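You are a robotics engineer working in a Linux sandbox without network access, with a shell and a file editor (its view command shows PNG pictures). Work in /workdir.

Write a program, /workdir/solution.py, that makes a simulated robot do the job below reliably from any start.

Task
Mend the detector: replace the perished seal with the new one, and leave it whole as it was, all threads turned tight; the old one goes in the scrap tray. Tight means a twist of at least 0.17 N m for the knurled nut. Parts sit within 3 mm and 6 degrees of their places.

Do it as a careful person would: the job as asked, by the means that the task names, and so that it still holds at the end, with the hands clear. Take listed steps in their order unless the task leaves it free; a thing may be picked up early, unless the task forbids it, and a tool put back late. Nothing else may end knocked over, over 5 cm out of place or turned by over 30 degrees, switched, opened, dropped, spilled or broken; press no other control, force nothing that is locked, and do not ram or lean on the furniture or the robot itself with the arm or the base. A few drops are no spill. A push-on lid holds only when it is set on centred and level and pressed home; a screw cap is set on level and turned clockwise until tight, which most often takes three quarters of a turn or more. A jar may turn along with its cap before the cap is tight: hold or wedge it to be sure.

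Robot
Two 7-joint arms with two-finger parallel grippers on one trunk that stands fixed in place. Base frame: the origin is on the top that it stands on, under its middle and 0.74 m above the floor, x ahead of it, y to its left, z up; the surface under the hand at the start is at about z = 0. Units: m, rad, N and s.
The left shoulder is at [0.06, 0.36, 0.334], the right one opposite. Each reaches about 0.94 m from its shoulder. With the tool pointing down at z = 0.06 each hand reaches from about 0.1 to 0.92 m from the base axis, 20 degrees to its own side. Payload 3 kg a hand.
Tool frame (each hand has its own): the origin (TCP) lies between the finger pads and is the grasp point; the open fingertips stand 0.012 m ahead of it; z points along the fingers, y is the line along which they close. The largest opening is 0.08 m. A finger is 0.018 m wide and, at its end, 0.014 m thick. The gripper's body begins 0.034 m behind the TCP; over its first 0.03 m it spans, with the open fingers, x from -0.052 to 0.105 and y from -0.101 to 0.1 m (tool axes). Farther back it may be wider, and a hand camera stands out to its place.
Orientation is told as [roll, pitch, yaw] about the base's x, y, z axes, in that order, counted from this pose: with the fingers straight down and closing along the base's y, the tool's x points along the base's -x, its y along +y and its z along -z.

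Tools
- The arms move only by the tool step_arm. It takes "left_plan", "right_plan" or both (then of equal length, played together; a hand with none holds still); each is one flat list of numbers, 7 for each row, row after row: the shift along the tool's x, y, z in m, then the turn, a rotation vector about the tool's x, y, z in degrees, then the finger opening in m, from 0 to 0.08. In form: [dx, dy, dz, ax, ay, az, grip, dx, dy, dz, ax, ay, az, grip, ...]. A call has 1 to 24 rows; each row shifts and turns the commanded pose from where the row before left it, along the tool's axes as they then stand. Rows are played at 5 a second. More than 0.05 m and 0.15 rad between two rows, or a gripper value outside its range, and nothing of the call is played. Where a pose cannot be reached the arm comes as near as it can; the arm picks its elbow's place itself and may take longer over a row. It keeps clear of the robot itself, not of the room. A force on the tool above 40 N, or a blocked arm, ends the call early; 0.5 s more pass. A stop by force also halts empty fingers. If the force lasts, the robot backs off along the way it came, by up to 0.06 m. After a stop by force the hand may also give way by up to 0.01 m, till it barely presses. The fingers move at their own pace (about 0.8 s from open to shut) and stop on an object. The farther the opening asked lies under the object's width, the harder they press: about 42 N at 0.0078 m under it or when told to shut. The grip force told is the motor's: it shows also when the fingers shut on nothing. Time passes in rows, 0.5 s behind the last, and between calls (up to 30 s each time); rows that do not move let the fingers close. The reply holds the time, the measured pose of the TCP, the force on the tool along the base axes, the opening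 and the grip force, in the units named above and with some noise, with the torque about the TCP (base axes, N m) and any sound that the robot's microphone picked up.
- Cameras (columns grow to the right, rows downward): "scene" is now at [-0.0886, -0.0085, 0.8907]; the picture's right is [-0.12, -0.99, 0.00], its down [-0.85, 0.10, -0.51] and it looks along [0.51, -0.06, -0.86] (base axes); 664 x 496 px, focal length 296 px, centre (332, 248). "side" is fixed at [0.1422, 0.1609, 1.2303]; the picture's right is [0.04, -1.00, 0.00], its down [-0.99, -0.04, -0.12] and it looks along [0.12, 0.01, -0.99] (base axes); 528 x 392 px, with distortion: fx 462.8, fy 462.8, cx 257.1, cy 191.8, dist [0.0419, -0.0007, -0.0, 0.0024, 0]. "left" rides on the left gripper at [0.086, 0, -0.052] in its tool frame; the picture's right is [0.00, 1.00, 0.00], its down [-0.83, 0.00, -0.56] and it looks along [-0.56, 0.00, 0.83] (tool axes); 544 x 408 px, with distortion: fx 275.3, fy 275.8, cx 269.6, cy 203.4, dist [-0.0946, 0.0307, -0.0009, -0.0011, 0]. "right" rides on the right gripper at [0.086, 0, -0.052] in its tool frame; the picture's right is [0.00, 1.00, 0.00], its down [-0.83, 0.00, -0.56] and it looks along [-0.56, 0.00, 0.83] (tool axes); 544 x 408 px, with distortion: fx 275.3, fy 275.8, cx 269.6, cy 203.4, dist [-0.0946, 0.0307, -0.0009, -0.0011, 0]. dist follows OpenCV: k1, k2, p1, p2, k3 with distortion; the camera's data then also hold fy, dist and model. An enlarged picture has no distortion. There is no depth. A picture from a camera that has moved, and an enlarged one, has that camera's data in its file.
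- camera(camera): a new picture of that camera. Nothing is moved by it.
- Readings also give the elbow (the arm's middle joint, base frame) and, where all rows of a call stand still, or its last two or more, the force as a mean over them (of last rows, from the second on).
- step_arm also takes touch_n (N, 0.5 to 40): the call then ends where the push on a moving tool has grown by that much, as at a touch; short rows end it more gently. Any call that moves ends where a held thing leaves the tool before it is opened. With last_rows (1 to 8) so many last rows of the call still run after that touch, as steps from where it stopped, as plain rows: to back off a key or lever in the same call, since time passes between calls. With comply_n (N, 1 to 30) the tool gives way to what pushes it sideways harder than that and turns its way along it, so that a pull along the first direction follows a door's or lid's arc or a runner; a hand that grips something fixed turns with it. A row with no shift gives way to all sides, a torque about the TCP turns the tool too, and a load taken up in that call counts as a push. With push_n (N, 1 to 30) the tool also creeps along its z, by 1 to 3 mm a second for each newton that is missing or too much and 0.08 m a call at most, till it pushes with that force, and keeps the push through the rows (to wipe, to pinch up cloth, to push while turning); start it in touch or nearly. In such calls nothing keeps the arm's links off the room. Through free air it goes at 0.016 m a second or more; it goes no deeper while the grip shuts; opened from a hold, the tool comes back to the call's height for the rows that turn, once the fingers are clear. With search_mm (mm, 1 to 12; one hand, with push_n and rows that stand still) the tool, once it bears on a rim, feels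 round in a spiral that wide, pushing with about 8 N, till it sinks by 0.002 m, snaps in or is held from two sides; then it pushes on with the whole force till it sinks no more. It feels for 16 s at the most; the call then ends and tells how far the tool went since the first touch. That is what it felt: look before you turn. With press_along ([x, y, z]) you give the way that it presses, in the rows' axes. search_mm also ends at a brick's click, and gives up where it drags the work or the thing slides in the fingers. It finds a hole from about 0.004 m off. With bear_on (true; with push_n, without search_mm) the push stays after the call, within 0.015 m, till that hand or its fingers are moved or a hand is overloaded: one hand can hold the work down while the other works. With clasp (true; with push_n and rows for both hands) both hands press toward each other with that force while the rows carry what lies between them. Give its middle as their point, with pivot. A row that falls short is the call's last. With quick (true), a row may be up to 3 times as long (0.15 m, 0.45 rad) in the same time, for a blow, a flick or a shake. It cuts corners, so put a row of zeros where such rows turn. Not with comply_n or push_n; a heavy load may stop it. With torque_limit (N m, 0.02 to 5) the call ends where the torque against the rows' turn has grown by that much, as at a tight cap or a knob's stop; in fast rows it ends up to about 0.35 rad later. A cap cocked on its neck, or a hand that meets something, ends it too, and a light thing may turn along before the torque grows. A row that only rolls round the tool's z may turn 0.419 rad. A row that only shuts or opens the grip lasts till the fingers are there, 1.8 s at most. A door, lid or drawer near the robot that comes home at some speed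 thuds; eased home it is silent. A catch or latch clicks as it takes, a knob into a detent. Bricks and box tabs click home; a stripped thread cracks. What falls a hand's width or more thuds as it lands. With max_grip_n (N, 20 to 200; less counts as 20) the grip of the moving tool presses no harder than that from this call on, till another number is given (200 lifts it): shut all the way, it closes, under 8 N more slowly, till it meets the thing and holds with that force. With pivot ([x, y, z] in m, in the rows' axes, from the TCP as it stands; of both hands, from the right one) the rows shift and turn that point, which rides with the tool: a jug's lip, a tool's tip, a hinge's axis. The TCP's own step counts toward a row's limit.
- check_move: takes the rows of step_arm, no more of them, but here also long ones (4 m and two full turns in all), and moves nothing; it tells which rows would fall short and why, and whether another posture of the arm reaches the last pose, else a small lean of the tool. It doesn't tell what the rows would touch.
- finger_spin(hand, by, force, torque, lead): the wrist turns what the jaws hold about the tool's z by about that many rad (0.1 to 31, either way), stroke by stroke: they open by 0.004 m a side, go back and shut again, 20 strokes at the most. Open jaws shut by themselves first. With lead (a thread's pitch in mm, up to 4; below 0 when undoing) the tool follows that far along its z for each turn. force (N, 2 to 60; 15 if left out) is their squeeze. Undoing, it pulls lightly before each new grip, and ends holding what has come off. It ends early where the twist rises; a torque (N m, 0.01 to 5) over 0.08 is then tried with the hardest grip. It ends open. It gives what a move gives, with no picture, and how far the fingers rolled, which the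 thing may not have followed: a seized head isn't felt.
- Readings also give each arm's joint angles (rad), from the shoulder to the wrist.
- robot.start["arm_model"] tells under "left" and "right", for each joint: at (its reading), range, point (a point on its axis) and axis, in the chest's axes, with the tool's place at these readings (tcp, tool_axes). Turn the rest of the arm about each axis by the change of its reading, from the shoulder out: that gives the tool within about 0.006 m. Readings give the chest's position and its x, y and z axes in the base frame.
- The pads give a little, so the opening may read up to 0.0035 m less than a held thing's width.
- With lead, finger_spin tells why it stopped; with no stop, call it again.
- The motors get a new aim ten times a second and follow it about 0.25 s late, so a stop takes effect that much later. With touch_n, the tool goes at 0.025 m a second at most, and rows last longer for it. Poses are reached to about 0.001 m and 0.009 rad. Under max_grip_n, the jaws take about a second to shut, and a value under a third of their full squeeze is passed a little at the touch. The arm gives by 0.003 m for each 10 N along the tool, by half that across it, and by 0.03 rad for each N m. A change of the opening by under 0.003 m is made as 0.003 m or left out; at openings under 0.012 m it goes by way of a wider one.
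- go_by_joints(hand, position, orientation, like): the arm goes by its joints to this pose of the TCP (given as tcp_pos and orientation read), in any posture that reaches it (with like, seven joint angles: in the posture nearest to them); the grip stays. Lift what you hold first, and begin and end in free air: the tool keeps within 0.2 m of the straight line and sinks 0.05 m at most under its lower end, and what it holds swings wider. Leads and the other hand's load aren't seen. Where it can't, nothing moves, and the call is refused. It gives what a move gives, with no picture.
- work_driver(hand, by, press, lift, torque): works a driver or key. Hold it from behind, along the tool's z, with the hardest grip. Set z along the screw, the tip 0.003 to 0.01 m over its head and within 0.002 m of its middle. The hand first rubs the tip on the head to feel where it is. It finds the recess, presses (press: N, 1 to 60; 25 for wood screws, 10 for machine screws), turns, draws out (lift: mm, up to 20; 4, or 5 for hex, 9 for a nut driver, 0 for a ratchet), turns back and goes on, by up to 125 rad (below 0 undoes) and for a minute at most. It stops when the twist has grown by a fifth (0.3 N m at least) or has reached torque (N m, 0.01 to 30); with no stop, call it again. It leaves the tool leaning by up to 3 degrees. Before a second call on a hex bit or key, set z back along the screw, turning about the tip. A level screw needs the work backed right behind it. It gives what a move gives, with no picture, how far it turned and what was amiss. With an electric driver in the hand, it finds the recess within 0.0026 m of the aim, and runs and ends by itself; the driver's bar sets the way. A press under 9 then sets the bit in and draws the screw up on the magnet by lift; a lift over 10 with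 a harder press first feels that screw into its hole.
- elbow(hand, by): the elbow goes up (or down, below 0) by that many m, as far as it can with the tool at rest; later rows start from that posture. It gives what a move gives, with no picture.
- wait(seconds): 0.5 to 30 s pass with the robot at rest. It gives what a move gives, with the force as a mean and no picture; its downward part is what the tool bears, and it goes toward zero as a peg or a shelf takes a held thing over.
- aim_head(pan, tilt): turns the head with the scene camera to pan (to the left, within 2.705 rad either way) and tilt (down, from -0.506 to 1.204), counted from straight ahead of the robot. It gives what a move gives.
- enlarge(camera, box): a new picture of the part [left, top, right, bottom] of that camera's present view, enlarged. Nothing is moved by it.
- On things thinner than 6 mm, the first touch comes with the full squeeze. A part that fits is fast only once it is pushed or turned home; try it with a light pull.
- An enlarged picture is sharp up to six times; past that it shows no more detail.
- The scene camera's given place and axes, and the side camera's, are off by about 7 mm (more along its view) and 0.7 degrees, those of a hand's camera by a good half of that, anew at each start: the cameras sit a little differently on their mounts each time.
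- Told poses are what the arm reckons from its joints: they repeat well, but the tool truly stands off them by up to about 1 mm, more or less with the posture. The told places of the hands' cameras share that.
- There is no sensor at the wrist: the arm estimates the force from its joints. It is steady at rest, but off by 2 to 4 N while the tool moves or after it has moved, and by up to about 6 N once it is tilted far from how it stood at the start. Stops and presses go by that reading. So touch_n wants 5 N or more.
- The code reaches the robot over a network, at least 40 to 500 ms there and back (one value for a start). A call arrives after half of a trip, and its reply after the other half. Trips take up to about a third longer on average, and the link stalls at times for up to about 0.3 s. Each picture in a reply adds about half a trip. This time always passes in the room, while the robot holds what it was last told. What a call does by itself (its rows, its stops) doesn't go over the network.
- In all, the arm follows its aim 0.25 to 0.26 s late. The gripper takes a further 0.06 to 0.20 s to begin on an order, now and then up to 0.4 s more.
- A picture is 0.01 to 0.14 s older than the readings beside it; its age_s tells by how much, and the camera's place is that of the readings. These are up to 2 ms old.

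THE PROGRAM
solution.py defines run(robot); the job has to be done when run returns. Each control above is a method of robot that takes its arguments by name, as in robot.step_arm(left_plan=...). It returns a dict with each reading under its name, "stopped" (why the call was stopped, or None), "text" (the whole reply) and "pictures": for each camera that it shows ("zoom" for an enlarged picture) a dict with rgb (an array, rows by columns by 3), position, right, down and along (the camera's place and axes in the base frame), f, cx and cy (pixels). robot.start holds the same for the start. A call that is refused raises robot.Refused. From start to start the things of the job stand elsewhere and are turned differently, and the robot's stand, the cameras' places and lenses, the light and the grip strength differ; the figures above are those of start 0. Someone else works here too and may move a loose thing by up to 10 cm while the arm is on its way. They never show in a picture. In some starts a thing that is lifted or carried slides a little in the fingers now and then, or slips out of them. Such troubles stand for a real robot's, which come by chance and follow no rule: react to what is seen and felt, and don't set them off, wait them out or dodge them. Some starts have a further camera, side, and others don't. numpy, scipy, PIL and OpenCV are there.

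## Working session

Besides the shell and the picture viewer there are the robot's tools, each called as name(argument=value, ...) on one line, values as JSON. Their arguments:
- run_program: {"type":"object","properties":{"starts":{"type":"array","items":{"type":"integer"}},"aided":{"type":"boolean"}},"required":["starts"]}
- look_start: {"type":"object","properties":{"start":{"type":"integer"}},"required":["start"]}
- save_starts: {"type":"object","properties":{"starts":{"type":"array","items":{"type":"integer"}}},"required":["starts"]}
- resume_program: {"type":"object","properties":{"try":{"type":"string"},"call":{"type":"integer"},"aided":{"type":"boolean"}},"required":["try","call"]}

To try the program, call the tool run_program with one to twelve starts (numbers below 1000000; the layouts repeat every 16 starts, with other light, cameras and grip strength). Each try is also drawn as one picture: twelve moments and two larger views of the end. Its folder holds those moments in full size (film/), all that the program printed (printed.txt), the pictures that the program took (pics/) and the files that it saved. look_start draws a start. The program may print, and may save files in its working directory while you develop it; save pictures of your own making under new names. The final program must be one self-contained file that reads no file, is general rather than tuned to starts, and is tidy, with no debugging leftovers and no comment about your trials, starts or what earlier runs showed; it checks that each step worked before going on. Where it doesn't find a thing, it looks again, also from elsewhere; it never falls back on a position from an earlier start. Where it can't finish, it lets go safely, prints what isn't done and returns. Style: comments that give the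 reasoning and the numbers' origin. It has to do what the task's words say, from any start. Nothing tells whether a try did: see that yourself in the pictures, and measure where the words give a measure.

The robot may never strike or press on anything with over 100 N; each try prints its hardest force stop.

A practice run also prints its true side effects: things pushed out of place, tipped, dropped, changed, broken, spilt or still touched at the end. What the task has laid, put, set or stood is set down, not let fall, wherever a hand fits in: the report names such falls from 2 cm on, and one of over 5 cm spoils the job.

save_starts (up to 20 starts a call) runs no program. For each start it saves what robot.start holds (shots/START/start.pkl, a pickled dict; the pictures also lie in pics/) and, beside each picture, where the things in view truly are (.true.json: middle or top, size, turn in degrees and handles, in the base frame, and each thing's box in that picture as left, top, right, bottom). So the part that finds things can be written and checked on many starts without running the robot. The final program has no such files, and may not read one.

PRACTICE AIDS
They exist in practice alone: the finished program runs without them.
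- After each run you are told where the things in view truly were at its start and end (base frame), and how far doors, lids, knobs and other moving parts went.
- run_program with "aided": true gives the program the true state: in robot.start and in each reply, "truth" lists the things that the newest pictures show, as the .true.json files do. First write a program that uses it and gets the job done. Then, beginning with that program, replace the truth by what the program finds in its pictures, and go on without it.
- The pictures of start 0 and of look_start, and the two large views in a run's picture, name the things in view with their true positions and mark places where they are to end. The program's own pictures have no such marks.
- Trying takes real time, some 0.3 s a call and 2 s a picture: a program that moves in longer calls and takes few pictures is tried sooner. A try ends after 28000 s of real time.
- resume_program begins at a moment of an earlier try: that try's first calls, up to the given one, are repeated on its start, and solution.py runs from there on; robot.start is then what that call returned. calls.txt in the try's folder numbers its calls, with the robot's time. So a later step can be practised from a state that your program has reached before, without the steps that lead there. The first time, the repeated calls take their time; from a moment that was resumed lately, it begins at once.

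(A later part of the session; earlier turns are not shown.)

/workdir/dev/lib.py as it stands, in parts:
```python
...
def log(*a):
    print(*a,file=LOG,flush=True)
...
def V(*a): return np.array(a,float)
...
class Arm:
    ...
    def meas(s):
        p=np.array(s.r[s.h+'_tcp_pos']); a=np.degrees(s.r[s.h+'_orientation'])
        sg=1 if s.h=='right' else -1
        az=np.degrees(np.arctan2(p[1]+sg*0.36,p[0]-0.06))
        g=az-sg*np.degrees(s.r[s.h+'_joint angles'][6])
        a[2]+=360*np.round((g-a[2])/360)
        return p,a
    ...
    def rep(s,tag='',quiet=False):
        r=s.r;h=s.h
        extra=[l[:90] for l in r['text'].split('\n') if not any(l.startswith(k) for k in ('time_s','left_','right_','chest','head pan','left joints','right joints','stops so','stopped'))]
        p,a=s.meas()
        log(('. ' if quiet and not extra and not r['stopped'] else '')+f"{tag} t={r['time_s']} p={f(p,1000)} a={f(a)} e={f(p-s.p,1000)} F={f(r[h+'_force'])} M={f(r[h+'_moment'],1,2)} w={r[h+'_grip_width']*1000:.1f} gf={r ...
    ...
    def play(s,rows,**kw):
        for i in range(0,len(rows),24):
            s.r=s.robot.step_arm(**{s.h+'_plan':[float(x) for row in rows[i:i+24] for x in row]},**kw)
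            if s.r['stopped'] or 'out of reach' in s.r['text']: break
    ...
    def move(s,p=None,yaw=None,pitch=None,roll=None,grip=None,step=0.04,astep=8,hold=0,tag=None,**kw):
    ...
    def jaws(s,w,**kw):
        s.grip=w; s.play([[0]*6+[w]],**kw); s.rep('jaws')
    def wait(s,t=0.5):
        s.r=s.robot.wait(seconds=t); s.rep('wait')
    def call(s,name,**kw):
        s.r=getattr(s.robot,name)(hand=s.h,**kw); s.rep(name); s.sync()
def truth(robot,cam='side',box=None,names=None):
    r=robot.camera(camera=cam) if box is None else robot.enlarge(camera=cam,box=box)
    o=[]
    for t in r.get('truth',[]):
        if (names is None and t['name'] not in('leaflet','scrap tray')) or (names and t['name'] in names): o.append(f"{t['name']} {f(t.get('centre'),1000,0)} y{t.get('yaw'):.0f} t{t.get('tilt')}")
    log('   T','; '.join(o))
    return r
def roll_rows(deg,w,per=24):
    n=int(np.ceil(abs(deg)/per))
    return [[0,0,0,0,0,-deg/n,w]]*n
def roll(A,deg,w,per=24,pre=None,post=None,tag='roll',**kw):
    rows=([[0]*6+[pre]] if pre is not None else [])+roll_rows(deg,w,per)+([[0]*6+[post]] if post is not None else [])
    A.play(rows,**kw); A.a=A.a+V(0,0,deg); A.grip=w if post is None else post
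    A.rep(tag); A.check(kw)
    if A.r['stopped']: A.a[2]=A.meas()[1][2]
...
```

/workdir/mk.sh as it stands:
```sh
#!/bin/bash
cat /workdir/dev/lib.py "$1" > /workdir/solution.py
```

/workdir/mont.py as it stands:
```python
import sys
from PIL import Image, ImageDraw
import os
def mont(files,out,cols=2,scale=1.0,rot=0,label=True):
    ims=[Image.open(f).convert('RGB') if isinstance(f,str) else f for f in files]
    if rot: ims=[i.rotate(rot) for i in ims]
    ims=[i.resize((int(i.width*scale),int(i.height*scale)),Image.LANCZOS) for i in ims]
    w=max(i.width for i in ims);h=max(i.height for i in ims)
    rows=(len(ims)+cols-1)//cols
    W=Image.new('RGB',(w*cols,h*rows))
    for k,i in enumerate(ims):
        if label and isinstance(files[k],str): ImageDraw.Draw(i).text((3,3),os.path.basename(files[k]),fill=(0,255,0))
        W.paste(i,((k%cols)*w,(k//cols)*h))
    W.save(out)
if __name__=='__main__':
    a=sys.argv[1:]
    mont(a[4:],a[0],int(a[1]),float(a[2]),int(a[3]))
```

resume_program(try="022_start0", call=352, aided=true)

```text
start 0: the program ran to its end; ended at 745 s after 75 calls; force stops 0; side effects: none; picture: runs/023_start0/film.png
truly, at the start (base frame, m): detector float middle [0.335, 0.14, 0.073], turned -90.0 degrees; seal middle [0.379, -0.017, 0.006], turned -127.0 degrees; sight tube middle [0.335, 0.14, 0.094], turned -90.0 degrees; vent head middle [0.335, 0.14, 0.164], turned -90.0 degrees; knurled nut middle [0.335, 0.181, 0.163], turned -90.0 degrees; knurled nut middle [0.335, 0.099, 0.163], turned -90.0 degrees; perished seal middle [0.335, 0.14, 0.048], turned -90.0 degrees; scrap tray top [0.459, -0.23, 0.004], turned -122.0 degrees; scrap tray middle [0.459, -0.23, 0.011], turned -122.0 degrees; leaflet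 middle [0.572, 0.515, 0.133], turned -81.0 degrees
truly, at the end (base frame, m): detector float middle [0.335, 0.14, 0.073], turned -90.0 degrees; seal middle [0.335, 0.14, 0.048], turned -135.0 degrees; sight tube middle [0.335, 0.14, 0.094], turned -90.0 degrees; top gasket middle [0.335, 0.14, 0.135], turned -90.0 degrees; vent head middle [0.335, 0.141, 0.164], turned -89.0 degrees; knurled nut middle [0.335, 0.099, 0.163], turned 157.0 degrees; knurled nut middle [0.335, 0.181, 0.163], turned 159.0 degrees; perished seal middle [0.448, -0.221, 0.01], turned -165.0 degrees; scrap tray top [0.455, -0.227, 0.004], turned -122.0 degrees; leaflet middle [0.572, 0.515, 0.133], turned -81.0 degrees
```

```bash
cd /workdir; cat runs/023_start0/log.txt | grep -v '^\. ' | grep -v '^back' | sed 's/ q=\[[^]]*\]//; s/ p=\[[^]]*\]//; s/ a=\[[^]]*\]//' | cut -c1-200
```

```text
two t=610.0 e=[0.1 0.2 0.1] F=[1.6 0.9 -0.3] M=[-0.03 0.19 -0.04] w=29.1 gf=0.1  
two t=616.6 e=[-0.1 0.1 0.7] F=[-0.7 2.0 0.3] M=[-0.27 -0.07 0.02] w=29.3 gf=0.1  
two t=624.0 e=[0.5 -0.3 0.4] F=[-0.2 0.1 -1.1] M=[-0.02 0.11 0.00] w=29.3 gf=0.0  
two t=631.0 e=[0.0 0.3 0.2] F=[1.8 0.3 -1.3] M=[-0.13 0.24 -0.09] w=29.1 gf=0.1  
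two t=638.2 e=[-0.4 0.7 0.5] F=[0.9 0.7 1.5] M=[-0.18 0.15 -0.03] w=28.8 gf=0.1  
two t=645.6 e=[0.3 -0.2 0.2] F=[-0.1 2.0 1.3] M=[-0.21 -0.04 -0.03] w=28.8 gf=0.1  
two t=652.8 e=[-0.3 0.1 0.3] F=[-0.9 1.4 -0.8] M=[-0.15 -0.03 0.01] w=29.1 gf=0.1  
two t=659.6 e=[-0.5 0.2 0.4] F=[-0.2 1.6 -1.1] M=[-0.07 0.01 0.06] w=29.3 gf=0.0  
two t=666.5 e=[0.0 0.2 0.4] F=[0.9 1.1 0.2] M=[-0.08 0.07 -0.08] w=29.1 gf=0.1  
   T vent head [335 140 164] y-90 t0; knurled nut [335 99 163] y157 t0; knurled nut [335 181 164] y120 t0
jaws t=667.8 e=[-0.4 0.0 0.2] F=[-0.4 -0.5 0.9] M=[-0.10 0.09 0.11] w=24.0 gf=36.7  
step0.0 yawerr=-0.17 t=669.0 e=[-0.5 -0.2 0.2] F=[0.0 0.3 0.6] M=[-0.01 0.11 -0.10] w=24.0 gf=36.7  
step0.1 yawerr=-0.06 t=670.2 e=[-0.5 -0.3 0.3] F=[-1.7 0.4 0.4] M=[-0.10 0.18 0.01] w=24.0 gf=36.6  
step0.2 yawerr=-0.12 t=671.4 e=[-0.7 -0.4 0.3] F=[-1.3 0.3 0.6] M=[-0.09 0.25 -0.17] w=24.0 gf=37.8  
step0.3 yawerr=-0.18 t=672.6 e=[-0.9 -0.4 0.2] F=[-3.9 -3.8 2.3] M=[-0.25 0.03 0.05] w=24.0 gf=36.8  
step0.4 yawerr=-0.29 t=673.8 e=[-1.2 -0.4 0.1] F=[-3.4 -5.1 2.0] M=[0.25 -0.04 -0.09] w=24.0 gf=36.9  
step0.5 yawerr=-0.41 t=675.0 e=[-1.3 -0.4 0.1] F=[-3.3 -3.5 1.1] M=[-0.22 0.04 -0.14] w=24.0 gf=36.3  
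step0.6 yawerr=-0.18 t=676.3 e=[-1.5 -0.4 -0.0] F=[-3.1 -2.0 1.3] M=[-0.21 0.10 -0.02] w=24.0 gf=37.0  
step0.7 yawerr=-0.24 t=677.5 e=[-1.6 -0.3 -0.0] F=[-3.2 -2.3 0.6] M=[-0.17 0.00 -0.05] w=24.0 gf=37.2  
step0.8 yawerr=-0.18 t=678.7 e=[-1.7 -0.1 -0.0] F=[-3.1 0.2 1.0] M=[-0.24 0.13 -0.02] w=24.0 gf=37.4  
step0.9 yawerr=-0.29 t=679.9 e=[-1.6 -0.1 0.3] F=[-2.4 -0.5 2.0] M=[-0.17 0.17 -0.01] w=24.0 gf=36.8  
   T vent head [335 140 164] y-90 t0; knurled nut [335 99 163] y157 t0; knurled nut [335 181 163] y11 t0
jaws t=683.4 e=[0.0 -0.2 0.5] F=[-0.9 -0.3 0.0] M=[-0.11 -0.13 0.02] w=23.7 gf=36.8  
step1.0 yawerr=-0.12 t=684.6 e=[-0.1 -0.4 0.5] F=[0.5 0.9 0.5] M=[-0.16 0.23 0.12] w=23.7 gf=35.8  
step1.1 yawerr=-0.12 t=685.9 e=[-0.3 -0.6 0.4] F=[-1.2 -2.2 1.0] M=[-0.24 0.13 -0.11] w=23.7 gf=36.4  
step1.2 yawerr=-0.06 t=687.1 e=[-0.5 -0.7 0.4] F=[-1.3 -4.1 2.5] M=[-0.07 0.18 -0.06] w=23.7 gf=36.0  
step1.3 yawerr=0.05 t=688.3 e=[-0.7 -0.8 0.2] F=[-3.0 -4.5 1.8] M=[-0.02 0.20 -0.06] w=23.7 gf=36.2  
step1.4 yawerr=-0.29 t=689.5 e=[-1.0 -0.8 0.2] F=[-3.1 -3.6 2.2] M=[-0.14 0.15 0.02] w=23.7 gf=36.1  
step1.5 yawerr=-0.00 t=690.7 e=[-1.2 -0.7 0.1] F=[-2.6 -2.8 1.6] M=[-0.15 0.29 -0.14] w=23.7 gf=36.1  
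step1.6 yawerr=-0.01 t=691.9 e=[-1.6 -0.8 0.1] F=[-2.2 -4.2 2.5] M=[-0.04 0.24 -0.14] w=23.7 gf=36.2  
step1.7 yawerr=0.22 t=693.1 e=[-1.8 -0.7 -0.0] F=[-4.7 -2.8 2.1] M=[-0.30 0.22 -0.12] w=23.7 gf=36.2  
step1.8 yawerr=-0.12 t=694.3 e=[-1.9 -0.5 -0.0] F=[-6.1 -2.5 1.1] M=[-0.06 -0.03 0.06] w=23.7 gf=36.6  
step1.9 yawerr=0.22 t=695.5 e=[-2.1 -0.3 -0.1] F=[-4.2 -3.8 2.2] M=[0.04 0.39 0.03] w=23.7 gf=36.6  
   T vent head [335 141 164] y-90 t0; knurled nut [335 99 163] y157 t0; knurled nut [335 181 163] y-99 t0
jaws t=699.3 e=[-0.3 0.0 0.1] F=[-0.8 1.0 -0.3] M=[-0.26 0.04 0.02] w=24.0 gf=39.8  
step2.0 yawerr=-0.06 t=700.6 e=[-0.4 -0.1 0.1] F=[-0.8 -0.2 0.1] M=[-0.05 0.10 0.02] w=24.0 gf=39.7  
step2.1 yawerr=-0.00 t=701.8 e=[-0.6 -0.4 0.4] F=[0.3 1.8 0.3] M=[-0.17 0.10 0.00] w=24.0 gf=40.1  
step2.2 yawerr=0.11 t=703.0 e=[-0.8 -0.5 0.3] F=[-1.7 -0.4 0.8] M=[-0.07 0.13 0.11] w=24.0 gf=40.0  
step2.3 yawerr=0.11 t=704.2 e=[-0.9 -0.5 0.3] F=[-3.0 -4.2 1.8] M=[0.09 0.04 -0.03] w=24.0 gf=39.8  
step2.4 yawerr=0.11 t=705.4 e=[-1.1 -0.5 0.3] F=[-3.0 -4.7 2.7] M=[-0.07 0.18 0.08] w=24.0 gf=39.6  
step2.5 yawerr=-0.06 t=706.6 e=[-1.3 -0.4 -0.1] F=[-3.1 -3.5 1.7] M=[0.01 0.17 0.12] w=24.0 gf=39.5  
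step2.6 yawerr=0.11 t=707.8 e=[-1.4 -0.1 -0.1] F=[-2.2 -3.1 -0.7] M=[0.06 0.24 -0.01] w=24.2 gf=39.8  
step2.7 yawerr=-0.01 t=709.0 e=[-1.1 0.3 -0.1] F=[-2.6 -0.8 -0.2] M=[0.10 0.10 0.02] w=23.8 gf=39.2  
step2.8 yawerr=-0.18 t=710.2 e=[-0.9 0.7 -0.1] F=[-2.3 3.2 0.3] M=[-0.26 0.12 0.17] w=23.7 gf=37.7  
step2.9 yawerr=0.34 t=711.4 e=[-0.8 0.6 -0.2] F=[-2.3 0.7 -0.5] M=[-0.37 0.04 0.37] w=23.7 gf=38.2  
   T vent head [335 141 164] y-89 t0; knurled nut [335 99 163] y157 t0; knurled nut [335 181 163] y175 t0
jaws t=714.6 e=[-0.2 -0.1 -0.1] F=[0.8 0.7 0.2] M=[-0.12 0.36 0.14] w=24.2 gf=40.3  
step3.0 yawerr=-0.12 t=715.8 e=[-0.3 -0.3 -0.2] F=[0.8 -0.1 0.9] M=[0.03 0.29 -0.11] w=23.7 gf=37.2  
step3.1 yawerr=-0.00 t=717.0 e=[-0.8 -0.2 -0.2] F=[-2.0 1.8 0.0] M=[-0.04 -0.11 0.25] w=23.7 gf=38.0  
step3.2 yawerr=-0.00 t=718.2 e=[-0.6 -0.7 -0.4] F=[-3.3 0.7 1.4] M=[-0.11 0.07 0.05] w=24.0 gf=39.3  
step3.3 yawerr=-0.00 t=719.5 e=[-1.0 -0.2 -0.5] F=[-3.2 0.3 -1.3] M=[0.04 0.01 -0.11] w=23.8 gf=38.5  
step3.4 yawerr=-0.00 t=720.6 e=[-1.1 -0.3 -0.4] F=[-5.2 -3.1 3.8] M=[0.02 -0.06 0.28] w=23.7 gf=37.7  
step3.5 yawerr=-0.06 t=721.9 e=[-1.2 -0.2 -0.3] F=[-4.8 -0.7 2.3] M=[-0.10 0.16 0.13] w=24.0 gf=39.8  
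step3.6 yawerr=-0.18 t=723.1 e=[-1.2 0.0 -0.2] F=[-3.5 0.0 1.0] M=[-0.12 0.18 0.02] w=23.8 gf=38.9  
step3.7 yawerr=0.34 t=724.3 e=[-1.0 0.4 -0.2] F=[-2.9 -2.0 -0.1] M=[-0.03 0.23 0.01] w=23.7 gf=37.3  
step3.8 yawerr=0.22 t=725.5 e=[-0.8 0.6 -0.2] F=[-3.5 2.8 1.0] M=[-0.18 -0.05 0.17] w=24.2 gf=39.8  
step3.9 yawerr=-0.18 t=726.7 e=[-0.5 0.7 -0.1] F=[-2.7 2.8 0.4] M=[-0.19 -0.14 -0.14] w=23.8 gf=38.4  
   T vent head [335 141 164] y-89 t0; knurled nut [335 99 163] y158 t0; knurled nut [335 181 163] y164 t0
jaws t=730.8 e=[-0.3 -0.2 0.4] F=[-0.6 -1.0 0.8] M=[-0.03 0.26 0.17] w=23.7 gf=37.5  
step4.0 yawerr=0.11 t=732.0 e=[-0.4 -0.3 0.2] F=[0.8 1.5 1.5] M=[0.01 0.15 0.05] w=24.2 gf=38.7  
step4.1 yawerr=-0.29 t=733.1 e=[-0.5 -0.4 -0.2] F=[-2.6 -3.3 0.0] M=[0.01 -0.09 -0.18] w=23.7 gf=37.5  
step4.2 yawerr=0.23 t=734.4 e=[-0.6 -0.8 -0.3] F=[-1.5 -3.5 2.7] M=[-0.07 0.11 0.23] w=23.7 gf=37.3  
step4.3 yawerr=0.11 t=735.6 e=[-0.9 -0.5 -0.4] F=[-2.4 -1.4 0.5] M=[-0.03 0.20 0.13] w=24.2 gf=38.9  
step4.4 yawerr=-0.41 t=736.8 e=[-1.1 -0.3 -0.4] F=[-3.0 -2.7 1.6] M=[-0.22 0.22 -0.03] w=23.7 gf=37.4  
step4.5 yawerr=0.22 t=738.0 e=[-1.2 -0.1 -0.3] F=[-4.2 -2.4 0.0] M=[0.20 0.08 0.22] w=23.7 gf=38.0  
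step4.6 yawerr=-0.06 t=739.2 e=[-1.1 0.3 -0.4] F=[-3.6 -1.6 0.4] M=[0.11 0.07 0.06] w=24.2 gf=39.5  
step4.7 yawerr=-0.41 t=740.4 e=[-0.8 0.7 -0.4] F=[-1.6 5.3 0.1] M=[-0.11 0.15 -0.05] w=23.7 gf=37.8  
step4.8 yawerr=0.22 t=741.6 e=[-0.9 0.7 -0.3] F=[-2.9 1.9 0.3] M=[-0.14 -0.07 0.37] w=23.8 gf=38.9  
step4.9 yawerr=-0.07 t=742.8 e=[-0.7 0.7 -0.2] F=[-3.2 1.2 -0.2] M=[-0.22 0.08 0.06] w=24.2 gf=39.1  
   T vent head [335 141 164] y-89 t0; knurled nut [335 99 163] y157 t0; knurled nut [335 181 163] y159 t0
```

```bash
cd /workdir; tail -3 runs/023_start0/calls.txt
cat > dev/e17.py <<'E'
def run(robot):
    A=Arm(robot,'right',0.029)
    C=V(0.335,0.14,0); N=['knurled nut','vent head']
    for S in (V(0.335,0.181,0),V(0.335,0.099,0)):
        A.move(V(*A.p[:2],0.2),grip=0.036); A.move(S+V(0,0,0.2),yaw=130,roll=0,pitch=0); A.move(S+V(0,0,0.1715),step=0.01,hold=1)
        for lim,per in ((0.3,6),(0.4,6),(0.5,6),(0.7,6),(0.4,20),(0.6,20)):
            A.jaws(0.0)
            roll(A,-72,0.0,per=per,torque_limit=lim,tag=f'lim{lim},{per}')
            A.wait(); A.jaws(0.032); A.wait()
            truth(robot,'right',names=N,box=[130,200,410,408])
            A.move(S+V(0,0,0.1715),yaw=130,roll=0,pitch=0)
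    A.move(V(*A.p[:2],0.22),grip=0.036)
E
./mk.sh dev/e17.py
```

```text
425 742.8 s step_arm
426 742.9 s enlarge
427 745.0 s step_arm
```

resume_program(try="023_start0", call=427, aided=true)

```text
start 0: the program ran to its end; ended at 866 s after 91 calls; force stops 0; side effects: none; picture: runs/024_start0/film.png
truly, at the start (base frame, m): detector float middle [0.335, 0.14, 0.073], turned -90.0 degrees; seal middle [0.379, -0.017, 0.006], turned -127.0 degrees; sight tube middle [0.335, 0.14, 0.094], turned -90.0 degrees; vent head middle [0.335, 0.14, 0.164], turned -90.0 degrees; knurled nut middle [0.335, 0.181, 0.163], turned -90.0 degrees; knurled nut middle [0.335, 0.099, 0.163], turned -90.0 degrees; perished seal middle [0.335, 0.14, 0.048], turned -90.0 degrees; scrap tray top [0.459, -0.23, 0.004], turned -122.0 degrees; scrap tray middle [0.459, -0.23, 0.011], turned -122.0 degrees; leaflet middle [0.572, 0.515, 0.133], turned -81.0 degrees
truly, at the end (base frame, m): detector float middle [0.335, 0.14, 0.073], turned -90.0 degrees; seal middle [0.335, 0.14, 0.048], turned -135.0 degrees; sight tube middle [0.335, 0.14, 0.094], turned -90.0 degrees; top gasket middle [0.335, 0.139, 0.135], turned -90.0 degrees; vent head middle [0.334, 0.141, 0.164], turned -90.0 degrees; knurled nut middle [0.335, 0.099, 0.163], turned -31.0 degrees; knurled nut middle [0.335, 0.181, 0.163], turned 154.0 degrees; perished seal middle [0.448, -0.221, 0.01], turned -165.0 degrees; scrap tray top [0.455, -0.227, 0.004], turned -122.0 degrees; scrap tray middle [0.455, -0.227, 0.011], turned -122.0 degrees
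```

```bash
cd /workdir; cat runs/024_start0/log.txt | grep -v '^\. ' | grep -v '^back' | sed 's/ q=\[[^]]*\]//; s/ p=\[[^]]*\]//; s/ e=\[[^]]*\]//' | cut -c1-200
```

```text
jaws t=749.7 a=[-0.1 0.0 129.9] F=[2.3 1.7 4.0] M=[-0.24 0.18 0.00] w=24.2 gf=41.4  
lim0.3,6 t=751.6 a=[0.1 -0.1 111.0] F=[4.1 2.9 1.4] M=[-0.05 0.28 0.08] w=23.7 gf=41.6 stopped in row 5 (right hand): the torque grew by the amount asked; the commanded pose is now t 
wait t=752.7 a=[0.1 0.0 111.1] F=[2.2 0.1 1.3] M=[0.03 0.19 0.17] w=23.7 gf=42.8  
jaws t=753.7 a=[0.1 0.0 110.7] F=[2.1 0.8 1.4] M=[-0.10 0.31 -0.01] w=31.7 gf=0.0  
wait t=754.8 a=[0.1 0.0 110.7] F=[2.2 0.8 1.4] M=[-0.07 0.31 -0.01] w=31.7 gf=0.0  
   T vent head [335 141 164] y-89 t0; knurled nut [335 99 163] y157 t0; knurled nut [335 181 163] y158 t0
jaws t=757.2 a=[0.2 0.0 130.0] F=[0.2 -1.2 -0.1] M=[-0.14 0.44 -0.01] w=24.2 gf=41.5  
lim0.4,6 t=759.1 a=[0.0 -0.1 111.3] F=[0.4 3.2 1.3] M=[-0.07 0.13 0.05] w=23.7 gf=41.9 stopped in row 5 (right hand): the torque grew by the amount asked; the commanded pose is now t 
wait t=760.2 a=[0.0 -0.1 111.4] F=[-1.0 0.6 1.9] M=[-0.26 0.12 0.14] w=23.7 gf=41.9  
jaws t=761.7 a=[0.0 -0.1 110.9] F=[0.4 0.7 1.0] M=[-0.19 0.25 0.01] w=31.7 gf=0.2  
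wait t=762.8 a=[0.0 -0.1 110.9] F=[0.3 0.9 1.0] M=[-0.20 0.23 -0.01] w=31.7 gf=0.0  
   T vent head [335 141 164] y-89 t0; knurled nut [335 99 163] y158 t0; knurled nut [335 181 163] y158 t0
jaws t=765.2 a=[0.1 0.0 130.0] F=[-1.3 -1.0 0.7] M=[-0.07 0.11 0.04] w=24.2 gf=42.0  
lim0.5,6 t=769.8 a=[0.2 -0.3 57.8] F=[-1.7 2.8 0.9] M=[-0.18 0.22 -0.03] w=23.8 gf=42.0  
wait t=770.9 a=[0.0 -0.3 57.5] F=[-2.0 3.5 0.9] M=[-0.25 0.05 -0.07] w=23.7 gf=41.7  
jaws t=772.3 a=[-0.1 -0.3 57.6] F=[1.3 0.2 1.9] M=[-0.19 0.22 0.04] w=31.7 gf=0.0  
wait t=773.4 a=[-0.1 -0.3 57.6] F=[1.4 0.2 1.7] M=[-0.19 0.22 0.01] w=31.7 gf=0.1  
   T vent head [335 141 164] y-89 t0; knurled nut [335 99 163] y157 t0; knurled nut [335 181 163] y157 t0
jaws t=777.2 a=[-0.1 0.1 129.8] F=[-0.7 -0.7 0.8] M=[-0.26 0.02 0.06] w=24.0 gf=41.5  
lim0.7,6 t=781.0 a=[0.0 -0.1 57.7] F=[-1.8 2.0 1.0] M=[-0.06 0.21 0.01] w=23.8 gf=41.8  
wait t=782.1 a=[0.1 -0.1 57.6] F=[-2.9 -0.6 3.6] M=[-0.04 0.20 -0.03] w=23.8 gf=42.0  
jaws t=783.5 a=[0.0 -0.1 57.5] F=[0.2 0.2 0.6] M=[-0.08 0.15 0.07] w=31.7 gf=0.0  
wait t=784.6 a=[0.0 -0.1 57.5] F=[0.3 0.2 0.5] M=[-0.09 0.17 0.08] w=31.7 gf=0.1  
   T vent head [335 141 164] y-89 t0; knurled nut [335 99 163] y157 t0; knurled nut [335 181 163] y156 t0
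jaws t=788.4 a=[-0.2 0.1 130.0] F=[-1.4 -1.2 1.9] M=[-0.16 0.12 -0.02] w=24.0 gf=42.2  
lim0.4,20 t=789.6 a=[0.0 0.0 101.9] F=[0.7 0.6 0.7] M=[-0.14 0.01 0.21] w=24.0 gf=41.8 stopped in row 3 (right hand): the torque grew by the amount asked; the commanded pose is now t 
wait t=790.7 a=[0.0 0.0 102.0] F=[-1.4 -1.7 4.5] M=[-0.21 0.23 0.19] w=23.8 gf=41.5  
jaws t=791.7 a=[0.1 0.0 101.8] F=[0.1 0.8 0.2] M=[-0.12 0.13 0.06] w=31.8 gf=0.1  
wait t=792.8 a=[0.1 0.0 101.8] F=[0.0 0.8 0.3] M=[-0.10 0.10 0.05] w=31.8 gf=0.0  
   T vent head [335 141 164] y-89 t0; knurled nut [335 99 163] y158 t0; knurled nut [335 181 163] y155 t0
jaws t=795.5 a=[0.1 0.0 130.1] F=[-1.6 1.1 0.5] M=[-0.20 0.08 0.12] w=24.0 gf=42.4  
lim0.6,20 t=797.3 a=[0.0 0.0 57.6] F=[-0.4 0.3 0.8] M=[0.01 0.46 0.09] w=23.8 gf=42.6  
wait t=798.6 a=[0.1 0.0 57.3] F=[-1.4 1.0 2.2] M=[-0.15 0.21 -0.12] w=23.8 gf=42.0  
jaws t=800.5 a=[-0.1 0.0 56.8] F=[1.6 -0.4 0.6] M=[-0.02 0.31 0.00] w=31.8 gf=0.2  
wait t=801.6 a=[-0.1 0.0 56.8] F=[1.6 -0.3 0.5] M=[-0.04 0.32 0.00] w=31.8 gf=0.0  
   T vent head [335 141 164] y-89 t0; knurled nut [335 99 163] y158 t0; knurled nut [335 181 163] y154 t0
jaws t=809.4 a=[0.0 0.1 130.0] F=[1.2 0.9 1.7] M=[-0.04 0.13 0.19] w=24.0 gf=41.7  
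lim0.3,6 t=812.4 a=[-0.1 0.1 58.1] F=[0.1 1.6 1.9] M=[-0.01 -0.03 0.21] w=24.0 gf=42.3  
wait t=813.5 a=[-0.1 0.1 58.1] F=[-0.3 0.9 2.3] M=[-0.06 -0.04 0.15] w=24.0 gf=42.6  
jaws t=814.5 a=[-0.1 0.1 57.9] F=[-1.1 0.5 1.5] M=[0.02 0.04 -0.02] w=32.0 gf=0.1  
wait t=815.6 a=[-0.1 0.1 57.9] F=[-0.9 0.5 1.4] M=[0.01 0.03 -0.05] w=32.0 gf=0.0  
   T vent head [335 141 164] y-89 t0; knurled nut [335 99 163] y85 t0; knurled nut [335 181 163] y154 t0
jaws t=819.4 a=[0.1 0.0 129.8] F=[0.1 -1.1 1.2] M=[-0.08 0.19 -0.02] w=23.5 gf=42.3  
lim0.4,6 t=824.5 a=[0.0 -0.1 67.8] F=[2.2 2.1 0.9] M=[0.14 0.18 0.05] w=23.7 gf=41.6 stopped in row 11 (right hand): the torque grew by the amount asked; the commanded pose is now  
wait t=825.6 a=[0.0 -0.1 67.9] F=[-0.2 -0.8 1.4] M=[0.03 0.09 0.03] w=23.5 gf=41.5  
jaws t=827.1 a=[-0.1 -0.1 67.9] F=[0.4 -0.9 1.1] M=[0.03 0.11 0.05] w=31.5 gf=0.1  
wait t=828.2 a=[-0.1 -0.1 67.9] F=[0.2 -0.9 1.2] M=[0.02 0.10 0.05] w=31.5 gf=0.1  
   T vent head [334 141 164] y-90 t0; knurled nut [335 99 163] y24 t0; knurled nut [335 181 163] y154 t0
jaws t=831.6 a=[-0.1 0.0 130.5] F=[-0.3 2.3 -0.6] M=[-0.27 0.02 -0.06] w=23.5 gf=41.8  
lim0.5,6 t=833.4 a=[0.0 0.1 112.8] F=[1.1 -0.6 0.2] M=[-0.08 0.15 -0.20] w=23.7 gf=42.1 stopped in row 5 (right hand): the torque grew by the amount asked; the commanded pose is now t 
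wait t=834.5 a=[0.0 0.1 113.0] F=[2.3 0.0 0.2] M=[-0.05 0.17 -0.11] w=23.5 gf=41.6  
jaws t=835.5 a=[0.0 0.1 113.1] F=[1.2 0.6 0.3] M=[-0.07 0.18 0.07] w=31.5 gf=0.0  
wait t=836.6 a=[0.0 0.1 113.1] F=[1.1 0.5 0.3] M=[-0.08 0.17 0.06] w=31.5 gf=0.0  
   T vent head [334 141 164] y-90 t0; knurled nut [335 99 163] y8 t0; knurled nut [335 181 163] y154 t0
jaws t=839.0 a=[0.0 0.1 130.4] F=[-0.4 -1.0 0.8] M=[-0.08 0.13 -0.25] w=24.0 gf=42.0  
lim0.7,6 t=842.9 a=[0.0 -0.1 87.8] F=[0.9 2.5 0.3] M=[-0.26 0.20 -0.16] w=23.7 gf=41.7 stopped in row 9 (right hand): the torque grew by the amount asked; the commanded pose is now t 
wait t=844.0 a=[0.0 -0.1 88.1] F=[0.1 1.2 0.8] M=[-0.28 0.17 0.11] w=23.5 gf=42.1  
jaws t=845.0 a=[0.0 -0.1 88.1] F=[0.8 1.4 0.3] M=[-0.26 0.18 0.04] w=31.5 gf=0.1  
wait t=846.2 a=[0.0 -0.1 88.1] F=[0.9 1.3 0.4] M=[-0.25 0.20 0.05] w=31.5 gf=0.1  
   T vent head [334 141 164] y-90 t0; knurled nut [335 99 163] y-17 t0; knurled nut [335 181 163] y154 t0
jaws t=849.1 a=[0.0 -0.1 130.5] F=[-1.4 -2.3 3.3] M=[-0.07 0.20 0.10] w=24.0 gf=42.6  
lim0.4,20 t=850.7 a=[0.0 -0.1 73.8] F=[-0.3 -0.5 0.4] M=[-0.01 0.04 0.14] w=23.7 gf=42.3 stopped in row 4 (right hand): the torque grew by the amount asked; the commanded pose is now t 
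wait t=851.8 a=[0.0 -0.1 74.0] F=[0.4 -0.3 0.0] M=[0.07 -0.01 0.26] w=23.7 gf=42.3  
jaws t=852.8 a=[0.0 -0.1 74.0] F=[0.6 -0.7 0.1] M=[0.11 0.19 0.10] w=31.7 gf=0.1  
wait t=853.9 a=[0.0 -0.1 74.0] F=[0.5 -0.7 0.0] M=[0.12 0.16 0.09] w=31.7 gf=0.1  
   T vent head [334 141 164] y-90 t0; knurled nut [335 99 163] y-27 t0; knurled nut [335 181 163] y154 t0
jaws t=857.2 a=[-0.1 -0.1 130.1] F=[-2.0 -2.4 0.6] M=[0.19 0.09 0.10] w=23.8 gf=42.3  
lim0.6,20 t=859.0 a=[0.0 -0.1 58.4] F=[-2.8 -0.1 1.4] M=[-0.02 0.03 0.17] w=24.2 gf=42.0  
wait t=860.1 a=[0.0 -0.1 58.2] F=[-2.5 1.0 1.1] M=[-0.05 0.02 -0.12] w=24.2 gf=42.1  
jaws t=861.2 a=[0.0 -0.1 58.1] F=[0.0 1.1 0.7] M=[-0.17 0.11 0.03] w=32.2 gf=0.1  
wait t=862.2 a=[0.0 -0.1 58.2] F=[0.1 0.9 0.6] M=[-0.15 0.13 0.04] w=32.2 gf=0.0  
   T vent head [334 141 164] y-90 t0; knurled nut [335 99 163] y-31 t0; knurled nut [335 181 163] y154 t0
```

```bash
cd /workdir; tail -1 runs/024_start0/calls.txt
cat > dev/e18.py <<'E'
def run(robot):
    A=Arm(robot,'right',0.036)
    C=V(0.335,0.14,0); N=['knurled nut','vent head']
    S=V(0.335,0.099,0)
    for tq in (0.2,0.3,0.45):
        A.move(S+V(0,0,0.1715),yaw=105,roll=0,pitch=0,step=0.02,hold=1,grip=0.032)
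        A.call('finger_spin',by=0.6,force=40,torque=tq,lead=1)
        log(A.r['text'][:1500])
        truth(robot,'right',names=N,box=[130,200,410,408])
    A.move(S+V(0,0,0.1715),yaw=130,roll=0,pitch=0,step=0.02,hold=1,grip=0.032)
    A.wait(); A.jaws(0); A.wait()
    for j in range(18):
        A.play(roll_rows(-2.5,0)); A.a[2]-=2.5; A.rep(f'step{j} yawerr={A.meas()[1][2]-A.a[2]:.2f}')
    A.jaws(0.032)
    A.move(V(*A.p[:2],0.22),grip=0.036)
E
./mk.sh dev/e18.py
```

```text
518 866.0 s step_arm
```

resume_program(try="024_start0", call=518, aided=true)

```text
start 0: the program ran to its end; ended at 922 s after 33 calls; force stops 0; side effects: none; picture: runs/025_start0/film.png
truly, at the start (base frame, m): detector float middle [0.335, 0.14, 0.073], turned -90.0 degrees; seal middle [0.379, -0.017, 0.006], turned -127.0 degrees; sight tube middle [0.335, 0.14, 0.094], turned -90.0 degrees; vent head middle [0.335, 0.14, 0.164], turned -90.0 degrees; knurled nut middle [0.335, 0.181, 0.163], turned -90.0 degrees; knurled nut middle [0.335, 0.099, 0.163], turned -90.0 degrees; perished seal middle [0.335, 0.14, 0.048], turned -90.0 degrees; scrap tray top [0.459, -0.23, 0.004], turned -122.0 degrees; scrap tray middle [0.459, -0.23, 0.011], turned -122.0 degrees; leaflet middle [0.572, 0.515, 0.133], turned -81.0 degrees
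truly, at the end (base frame, m): detector float middle [0.335, 0.14, 0.073], turned -90.0 degrees; seal middle [0.335, 0.14, 0.048], turned -136.0 degrees; sight tube middle [0.335, 0.14, 0.094], turned -90.0 degrees; vent head middle [0.334, 0.141, 0.164], turned -90.0 degrees; knurled nut middle [0.335, 0.099, 0.163], turned -34.0 degrees; knurled nut middle [0.335, 0.181, 0.163], turned 154.0 degrees; perished seal middle [0.448, -0.221, 0.01], turned -165.0 degrees; scrap tray top [0.455, -0.227, 0.004], turned -122.0 degrees; scrap tray middle [0.455, -0.227, 0.011], turned -122.0 degrees
```

```bash
cd /workdir; cat runs/025_start0/log.txt | grep -v '^\. ' | grep -Ev '^(left_|right_|chest|head pan)' | sed 's/ q=\[[^]]*\]//; s/ p=\[[^]]*\]//; s/ e=\[[^]]*\]//' | cut -c1-400
```

```text
finger_spin t=879.3 a=[0.6 0.1 103.8] F=[1.1 0.0 1.4] M=[-0.10 0.25 0.01] w=37.6 gf=0.2 the twist at the wrist rose to the torque asked for ['fingers rolled: 0.017', 'strokes: 2']
time_s: 879.3
stops so far: 1, the hardest at 40 N
fingers rolled: 0.017
strokes: 2
stopped: the twist at the wrist rose to the torque asked for
   T vent head [334 141 164] y-90 t0; knurled nut [335 99 163] y-31 t0; knurled nut [335 181 163] y154 t0
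finger_spin t=892.3 a=[0.0 -0.1 102.0] F=[1.5 1.0 0.0] M=[-0.10 0.13 -0.11] w=37.6 gf=0.1 the twist at the wrist rose to the torque asked for ['fingers rolled: 0.017', 'strokes: 2']
time_s: 892.3
stops so far: 1, the hardest at 40 N
fingers rolled: 0.017
strokes: 2
stopped: the twist at the wrist rose to the torque asked for
   T vent head [334 141 164] y-90 t0; knurled nut [335 99 163] y-31 t0; knurled nut [335 181 163] y154 t0
finger_spin t=900.1 a=[0.0 -0.1 70.4] F=[0.9 1.8 -0.3] M=[-0.16 0.23 -0.09] w=37.6 gf=0.2  ['fingers rolled: 0.593', 'strokes: 1']
time_s: 900.1
stops so far: 1, the hardest at 40 N
fingers rolled: 0.593
strokes: 1
   T vent head [334 141 164] y-90 t0; knurled nut [335 99 163] y-32 t0; knurled nut [335 181 163] y154 t0
wait t=903.8 a=[-0.1 -0.1 130.0] F=[-0.2 1.1 -0.4] M=[-0.09 -0.02 -0.08] w=31.7 gf=0.0  
jaws t=904.8 a=[0.0 0.0 130.0] F=[-2.0 -0.3 -0.1] M=[-0.10 0.01 0.10] w=23.7 gf=41.8  
wait t=905.9 a=[0.0 0.0 130.2] F=[0.4 1.0 0.3] M=[-0.20 0.17 0.04] w=23.7 gf=41.8  
step0 yawerr=0.79 t=906.7 a=[0.0 0.0 128.3] F=[0.9 3.3 0.6] M=[-0.36 0.05 0.34] w=23.7 gf=42.1  
step1 yawerr=0.59 t=907.5 a=[0.1 0.1 125.6] F=[1.2 1.7 0.1] M=[-0.20 0.21 0.25] w=23.8 gf=42.3  
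step2 yawerr=0.80 t=908.3 a=[0.1 0.0 123.3] F=[0.3 -0.6 1.6] M=[-0.10 0.09 0.26] w=23.8 gf=42.2  
step3 yawerr=0.61 t=909.1 a=[0.1 0.0 120.6] F=[0.2 0.1 1.8] M=[-0.08 0.13 0.23] w=24.0 gf=41.9  
step4 yawerr=0.59 t=909.9 a=[0.2 0.0 118.1] F=[-1.8 -0.4 0.9] M=[-0.13 0.31 0.14] w=24.2 gf=42.2  
step5 yawerr=0.51 t=910.7 a=[0.2 0.2 115.5] F=[-1.6 -2.2 0.8] M=[-0.07 0.13 0.09] w=24.2 gf=42.0  
step6 yawerr=0.66 t=911.5 a=[0.4 0.2 113.2] F=[-3.8 -0.6 0.8] M=[-0.04 0.15 0.15] w=24.0 gf=42.3  
step7 yawerr=0.41 t=912.3 a=[0.1 0.1 110.4] F=[-1.4 -2.7 1.9] M=[-0.03 0.26 0.10] w=23.8 gf=41.9  
step8 yawerr=0.39 t=913.1 a=[0.1 0.1 107.9] F=[-2.8 -2.9 1.6] M=[0.10 0.18 0.02] w=23.7 gf=41.7  
step9 yawerr=0.31 t=913.9 a=[0.2 0.1 105.3] F=[-3.6 -2.2 1.0] M=[-0.03 0.11 0.10] w=23.7 gf=41.9  
step10 yawerr=0.52 t=914.7 a=[0.3 0.2 103.0] F=[-2.3 -1.4 2.0] M=[-0.01 0.23 0.18] w=23.7 gf=42.3  
step11 yawerr=0.50 t=915.5 a=[0.3 -0.1 100.5] F=[-4.9 -3.1 2.4] M=[-0.12 0.10 0.40] w=23.7 gf=41.6  
step12 yawerr=0.93 t=916.3 a=[0.1 0.0 98.4] F=[-3.0 -1.5 0.4] M=[0.04 0.31 0.47] w=23.7 gf=42.7  
step13 yawerr=0.97 t=917.1 a=[0.2 0.1 96.0] F=[-1.5 0.7 0.9] M=[-0.17 0.07 0.44] w=23.7 gf=41.7  
step14 yawerr=1.01 t=917.9 a=[0.2 0.1 93.5] F=[-3.2 -0.4 1.6] M=[-0.06 0.28 0.38] w=23.8 gf=42.0  
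step15 yawerr=0.93 t=918.7 a=[0.2 0.1 90.9] F=[-2.6 0.9 0.2] M=[-0.17 0.03 0.29] w=24.0 gf=41.6  
step16 yawerr=0.68 t=919.5 a=[0.3 0.1 88.2] F=[-2.7 0.1 0.2] M=[-0.05 0.15 0.43] w=24.0 gf=42.1  
step17 yawerr=0.60 t=920.3 a=[-0.1 0.2 85.6] F=[-3.3 -0.2 1.3] M=[-0.02 0.18 0.24] w=24.2 gf=41.5  
jaws t=921.3 a=[-0.1 0.2 85.0] F=[-0.1 0.6 -0.1] M=[-0.16 0.07 0.00] w=32.2 gf=0.0  
```

```bash
cd /workdir; cat > dev/plan_plot.py <<'E'
import sys; sys.path.insert(0,'dev')
import json,glob,numpy as np,cv2,pickle
S=420
def px(p): return (int(210-p[1]*S*0.62),int(330-p[0]*S*0.62*1.0))
tiles=[]
for s in range(16):
    T={}
    for f in glob.glob(f'shots/{s}/pics/*.true.json'):
        for t in json.load(open(f))['things']:
            if 'centre' in t: T[t['name']+str(t['centre'])]=t
    im=np.full((380,420,3),255,np.uint8)
    for t in T.values():
        c=np.array(t['centre']); a=np.radians(t['yaw']); R=np.array([[np.cos(a),-np.sin(a)],[np.sin(a),np.cos(a)]])
        pts=[px(c[:2]+R@(np.array(k)*t['size'][:2]/2)) for k in ((1,1),(1,-1),(-1,-1),(-1,1))]
        cv2.polylines(im,[np.array(pts)],True,{'seal':(255,0,0),'leaflet':(0,150,0)}.get(t['name'],(0,0,0)))
    for p in ((0,0),(0.06,0.36),(0.06,-0.36)): cv2.circle(im,px(p),int(0.07*S*0.62),(0,0,255))
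    cv2.putText(im,str(s),(5,20),0,0.7,(0,0,0))
    cv2.rectangle(im,(0,0),(419,379),(128,128,128))
    tiles.append(im)
    d=pickle.load(open(f'shots/{s}/start.pkl','rb'))
    g=lambda n:[t for t in T.values() if t['name']==n][0]
    print(s,*[f"{n} {g(n)['centre']} {g(n)['yaw']:.0f};" for n in ('vent head','seal','scrap tray','leaflet')],'L',np.round(d['left_tcp_pos'],2),'R',np.round(d['right_tcp_pos'],2),list(d['pictures']).count('side'))
cv2.imwrite('/tmp/m.png',np.vstack([np.hstack(tiles[i*4:i*4+4]) for i in range(4)]))
print(np.array(d['arm_model']['right']['range']))
E
python3 dev/plan_plot.py; python3 mont.py /tmp/m2.png 4 0.7 0 $(for s in $(seq 0 15); do ls shots/$s/pics/*scene.png; done)
```

```text
0 vent head [0.335, 0.14, 0.164] -90; seal [0.379, -0.017, 0.006] -127; scrap tray [0.459, -0.23, 0.011] -122; leaflet [0.572, 0.515, 0.133] -81; L [0.45 0.28 0.44] R [ 0.52 -0.09  0.39] 1Traceback (most recent call last):
  File "/workdir/dev/plan_plot.py", line 22, in <module>
    print(s,*[f"{n} {g(n)['centre']} {g(n)['yaw']:.0f};" for n in ('vent head','seal','scrap tray','leaflet')],'L',np.round(d['left_tcp_pos'],2),'R',np.round(d['right_tcp_pos'],2),list(d['pictures']).count('side'))
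                     ~^^^
  File "/workdir/dev/plan_plot.py", line 21, in <lambda>
    g=lambda n:[t for t in T.values() if t['name']==n][0]
               ~~~~~~~~~~~~~~~~~~~~~~~~~~~~~~~~~~~~~~~^^^
IndexError: list index out of range
```

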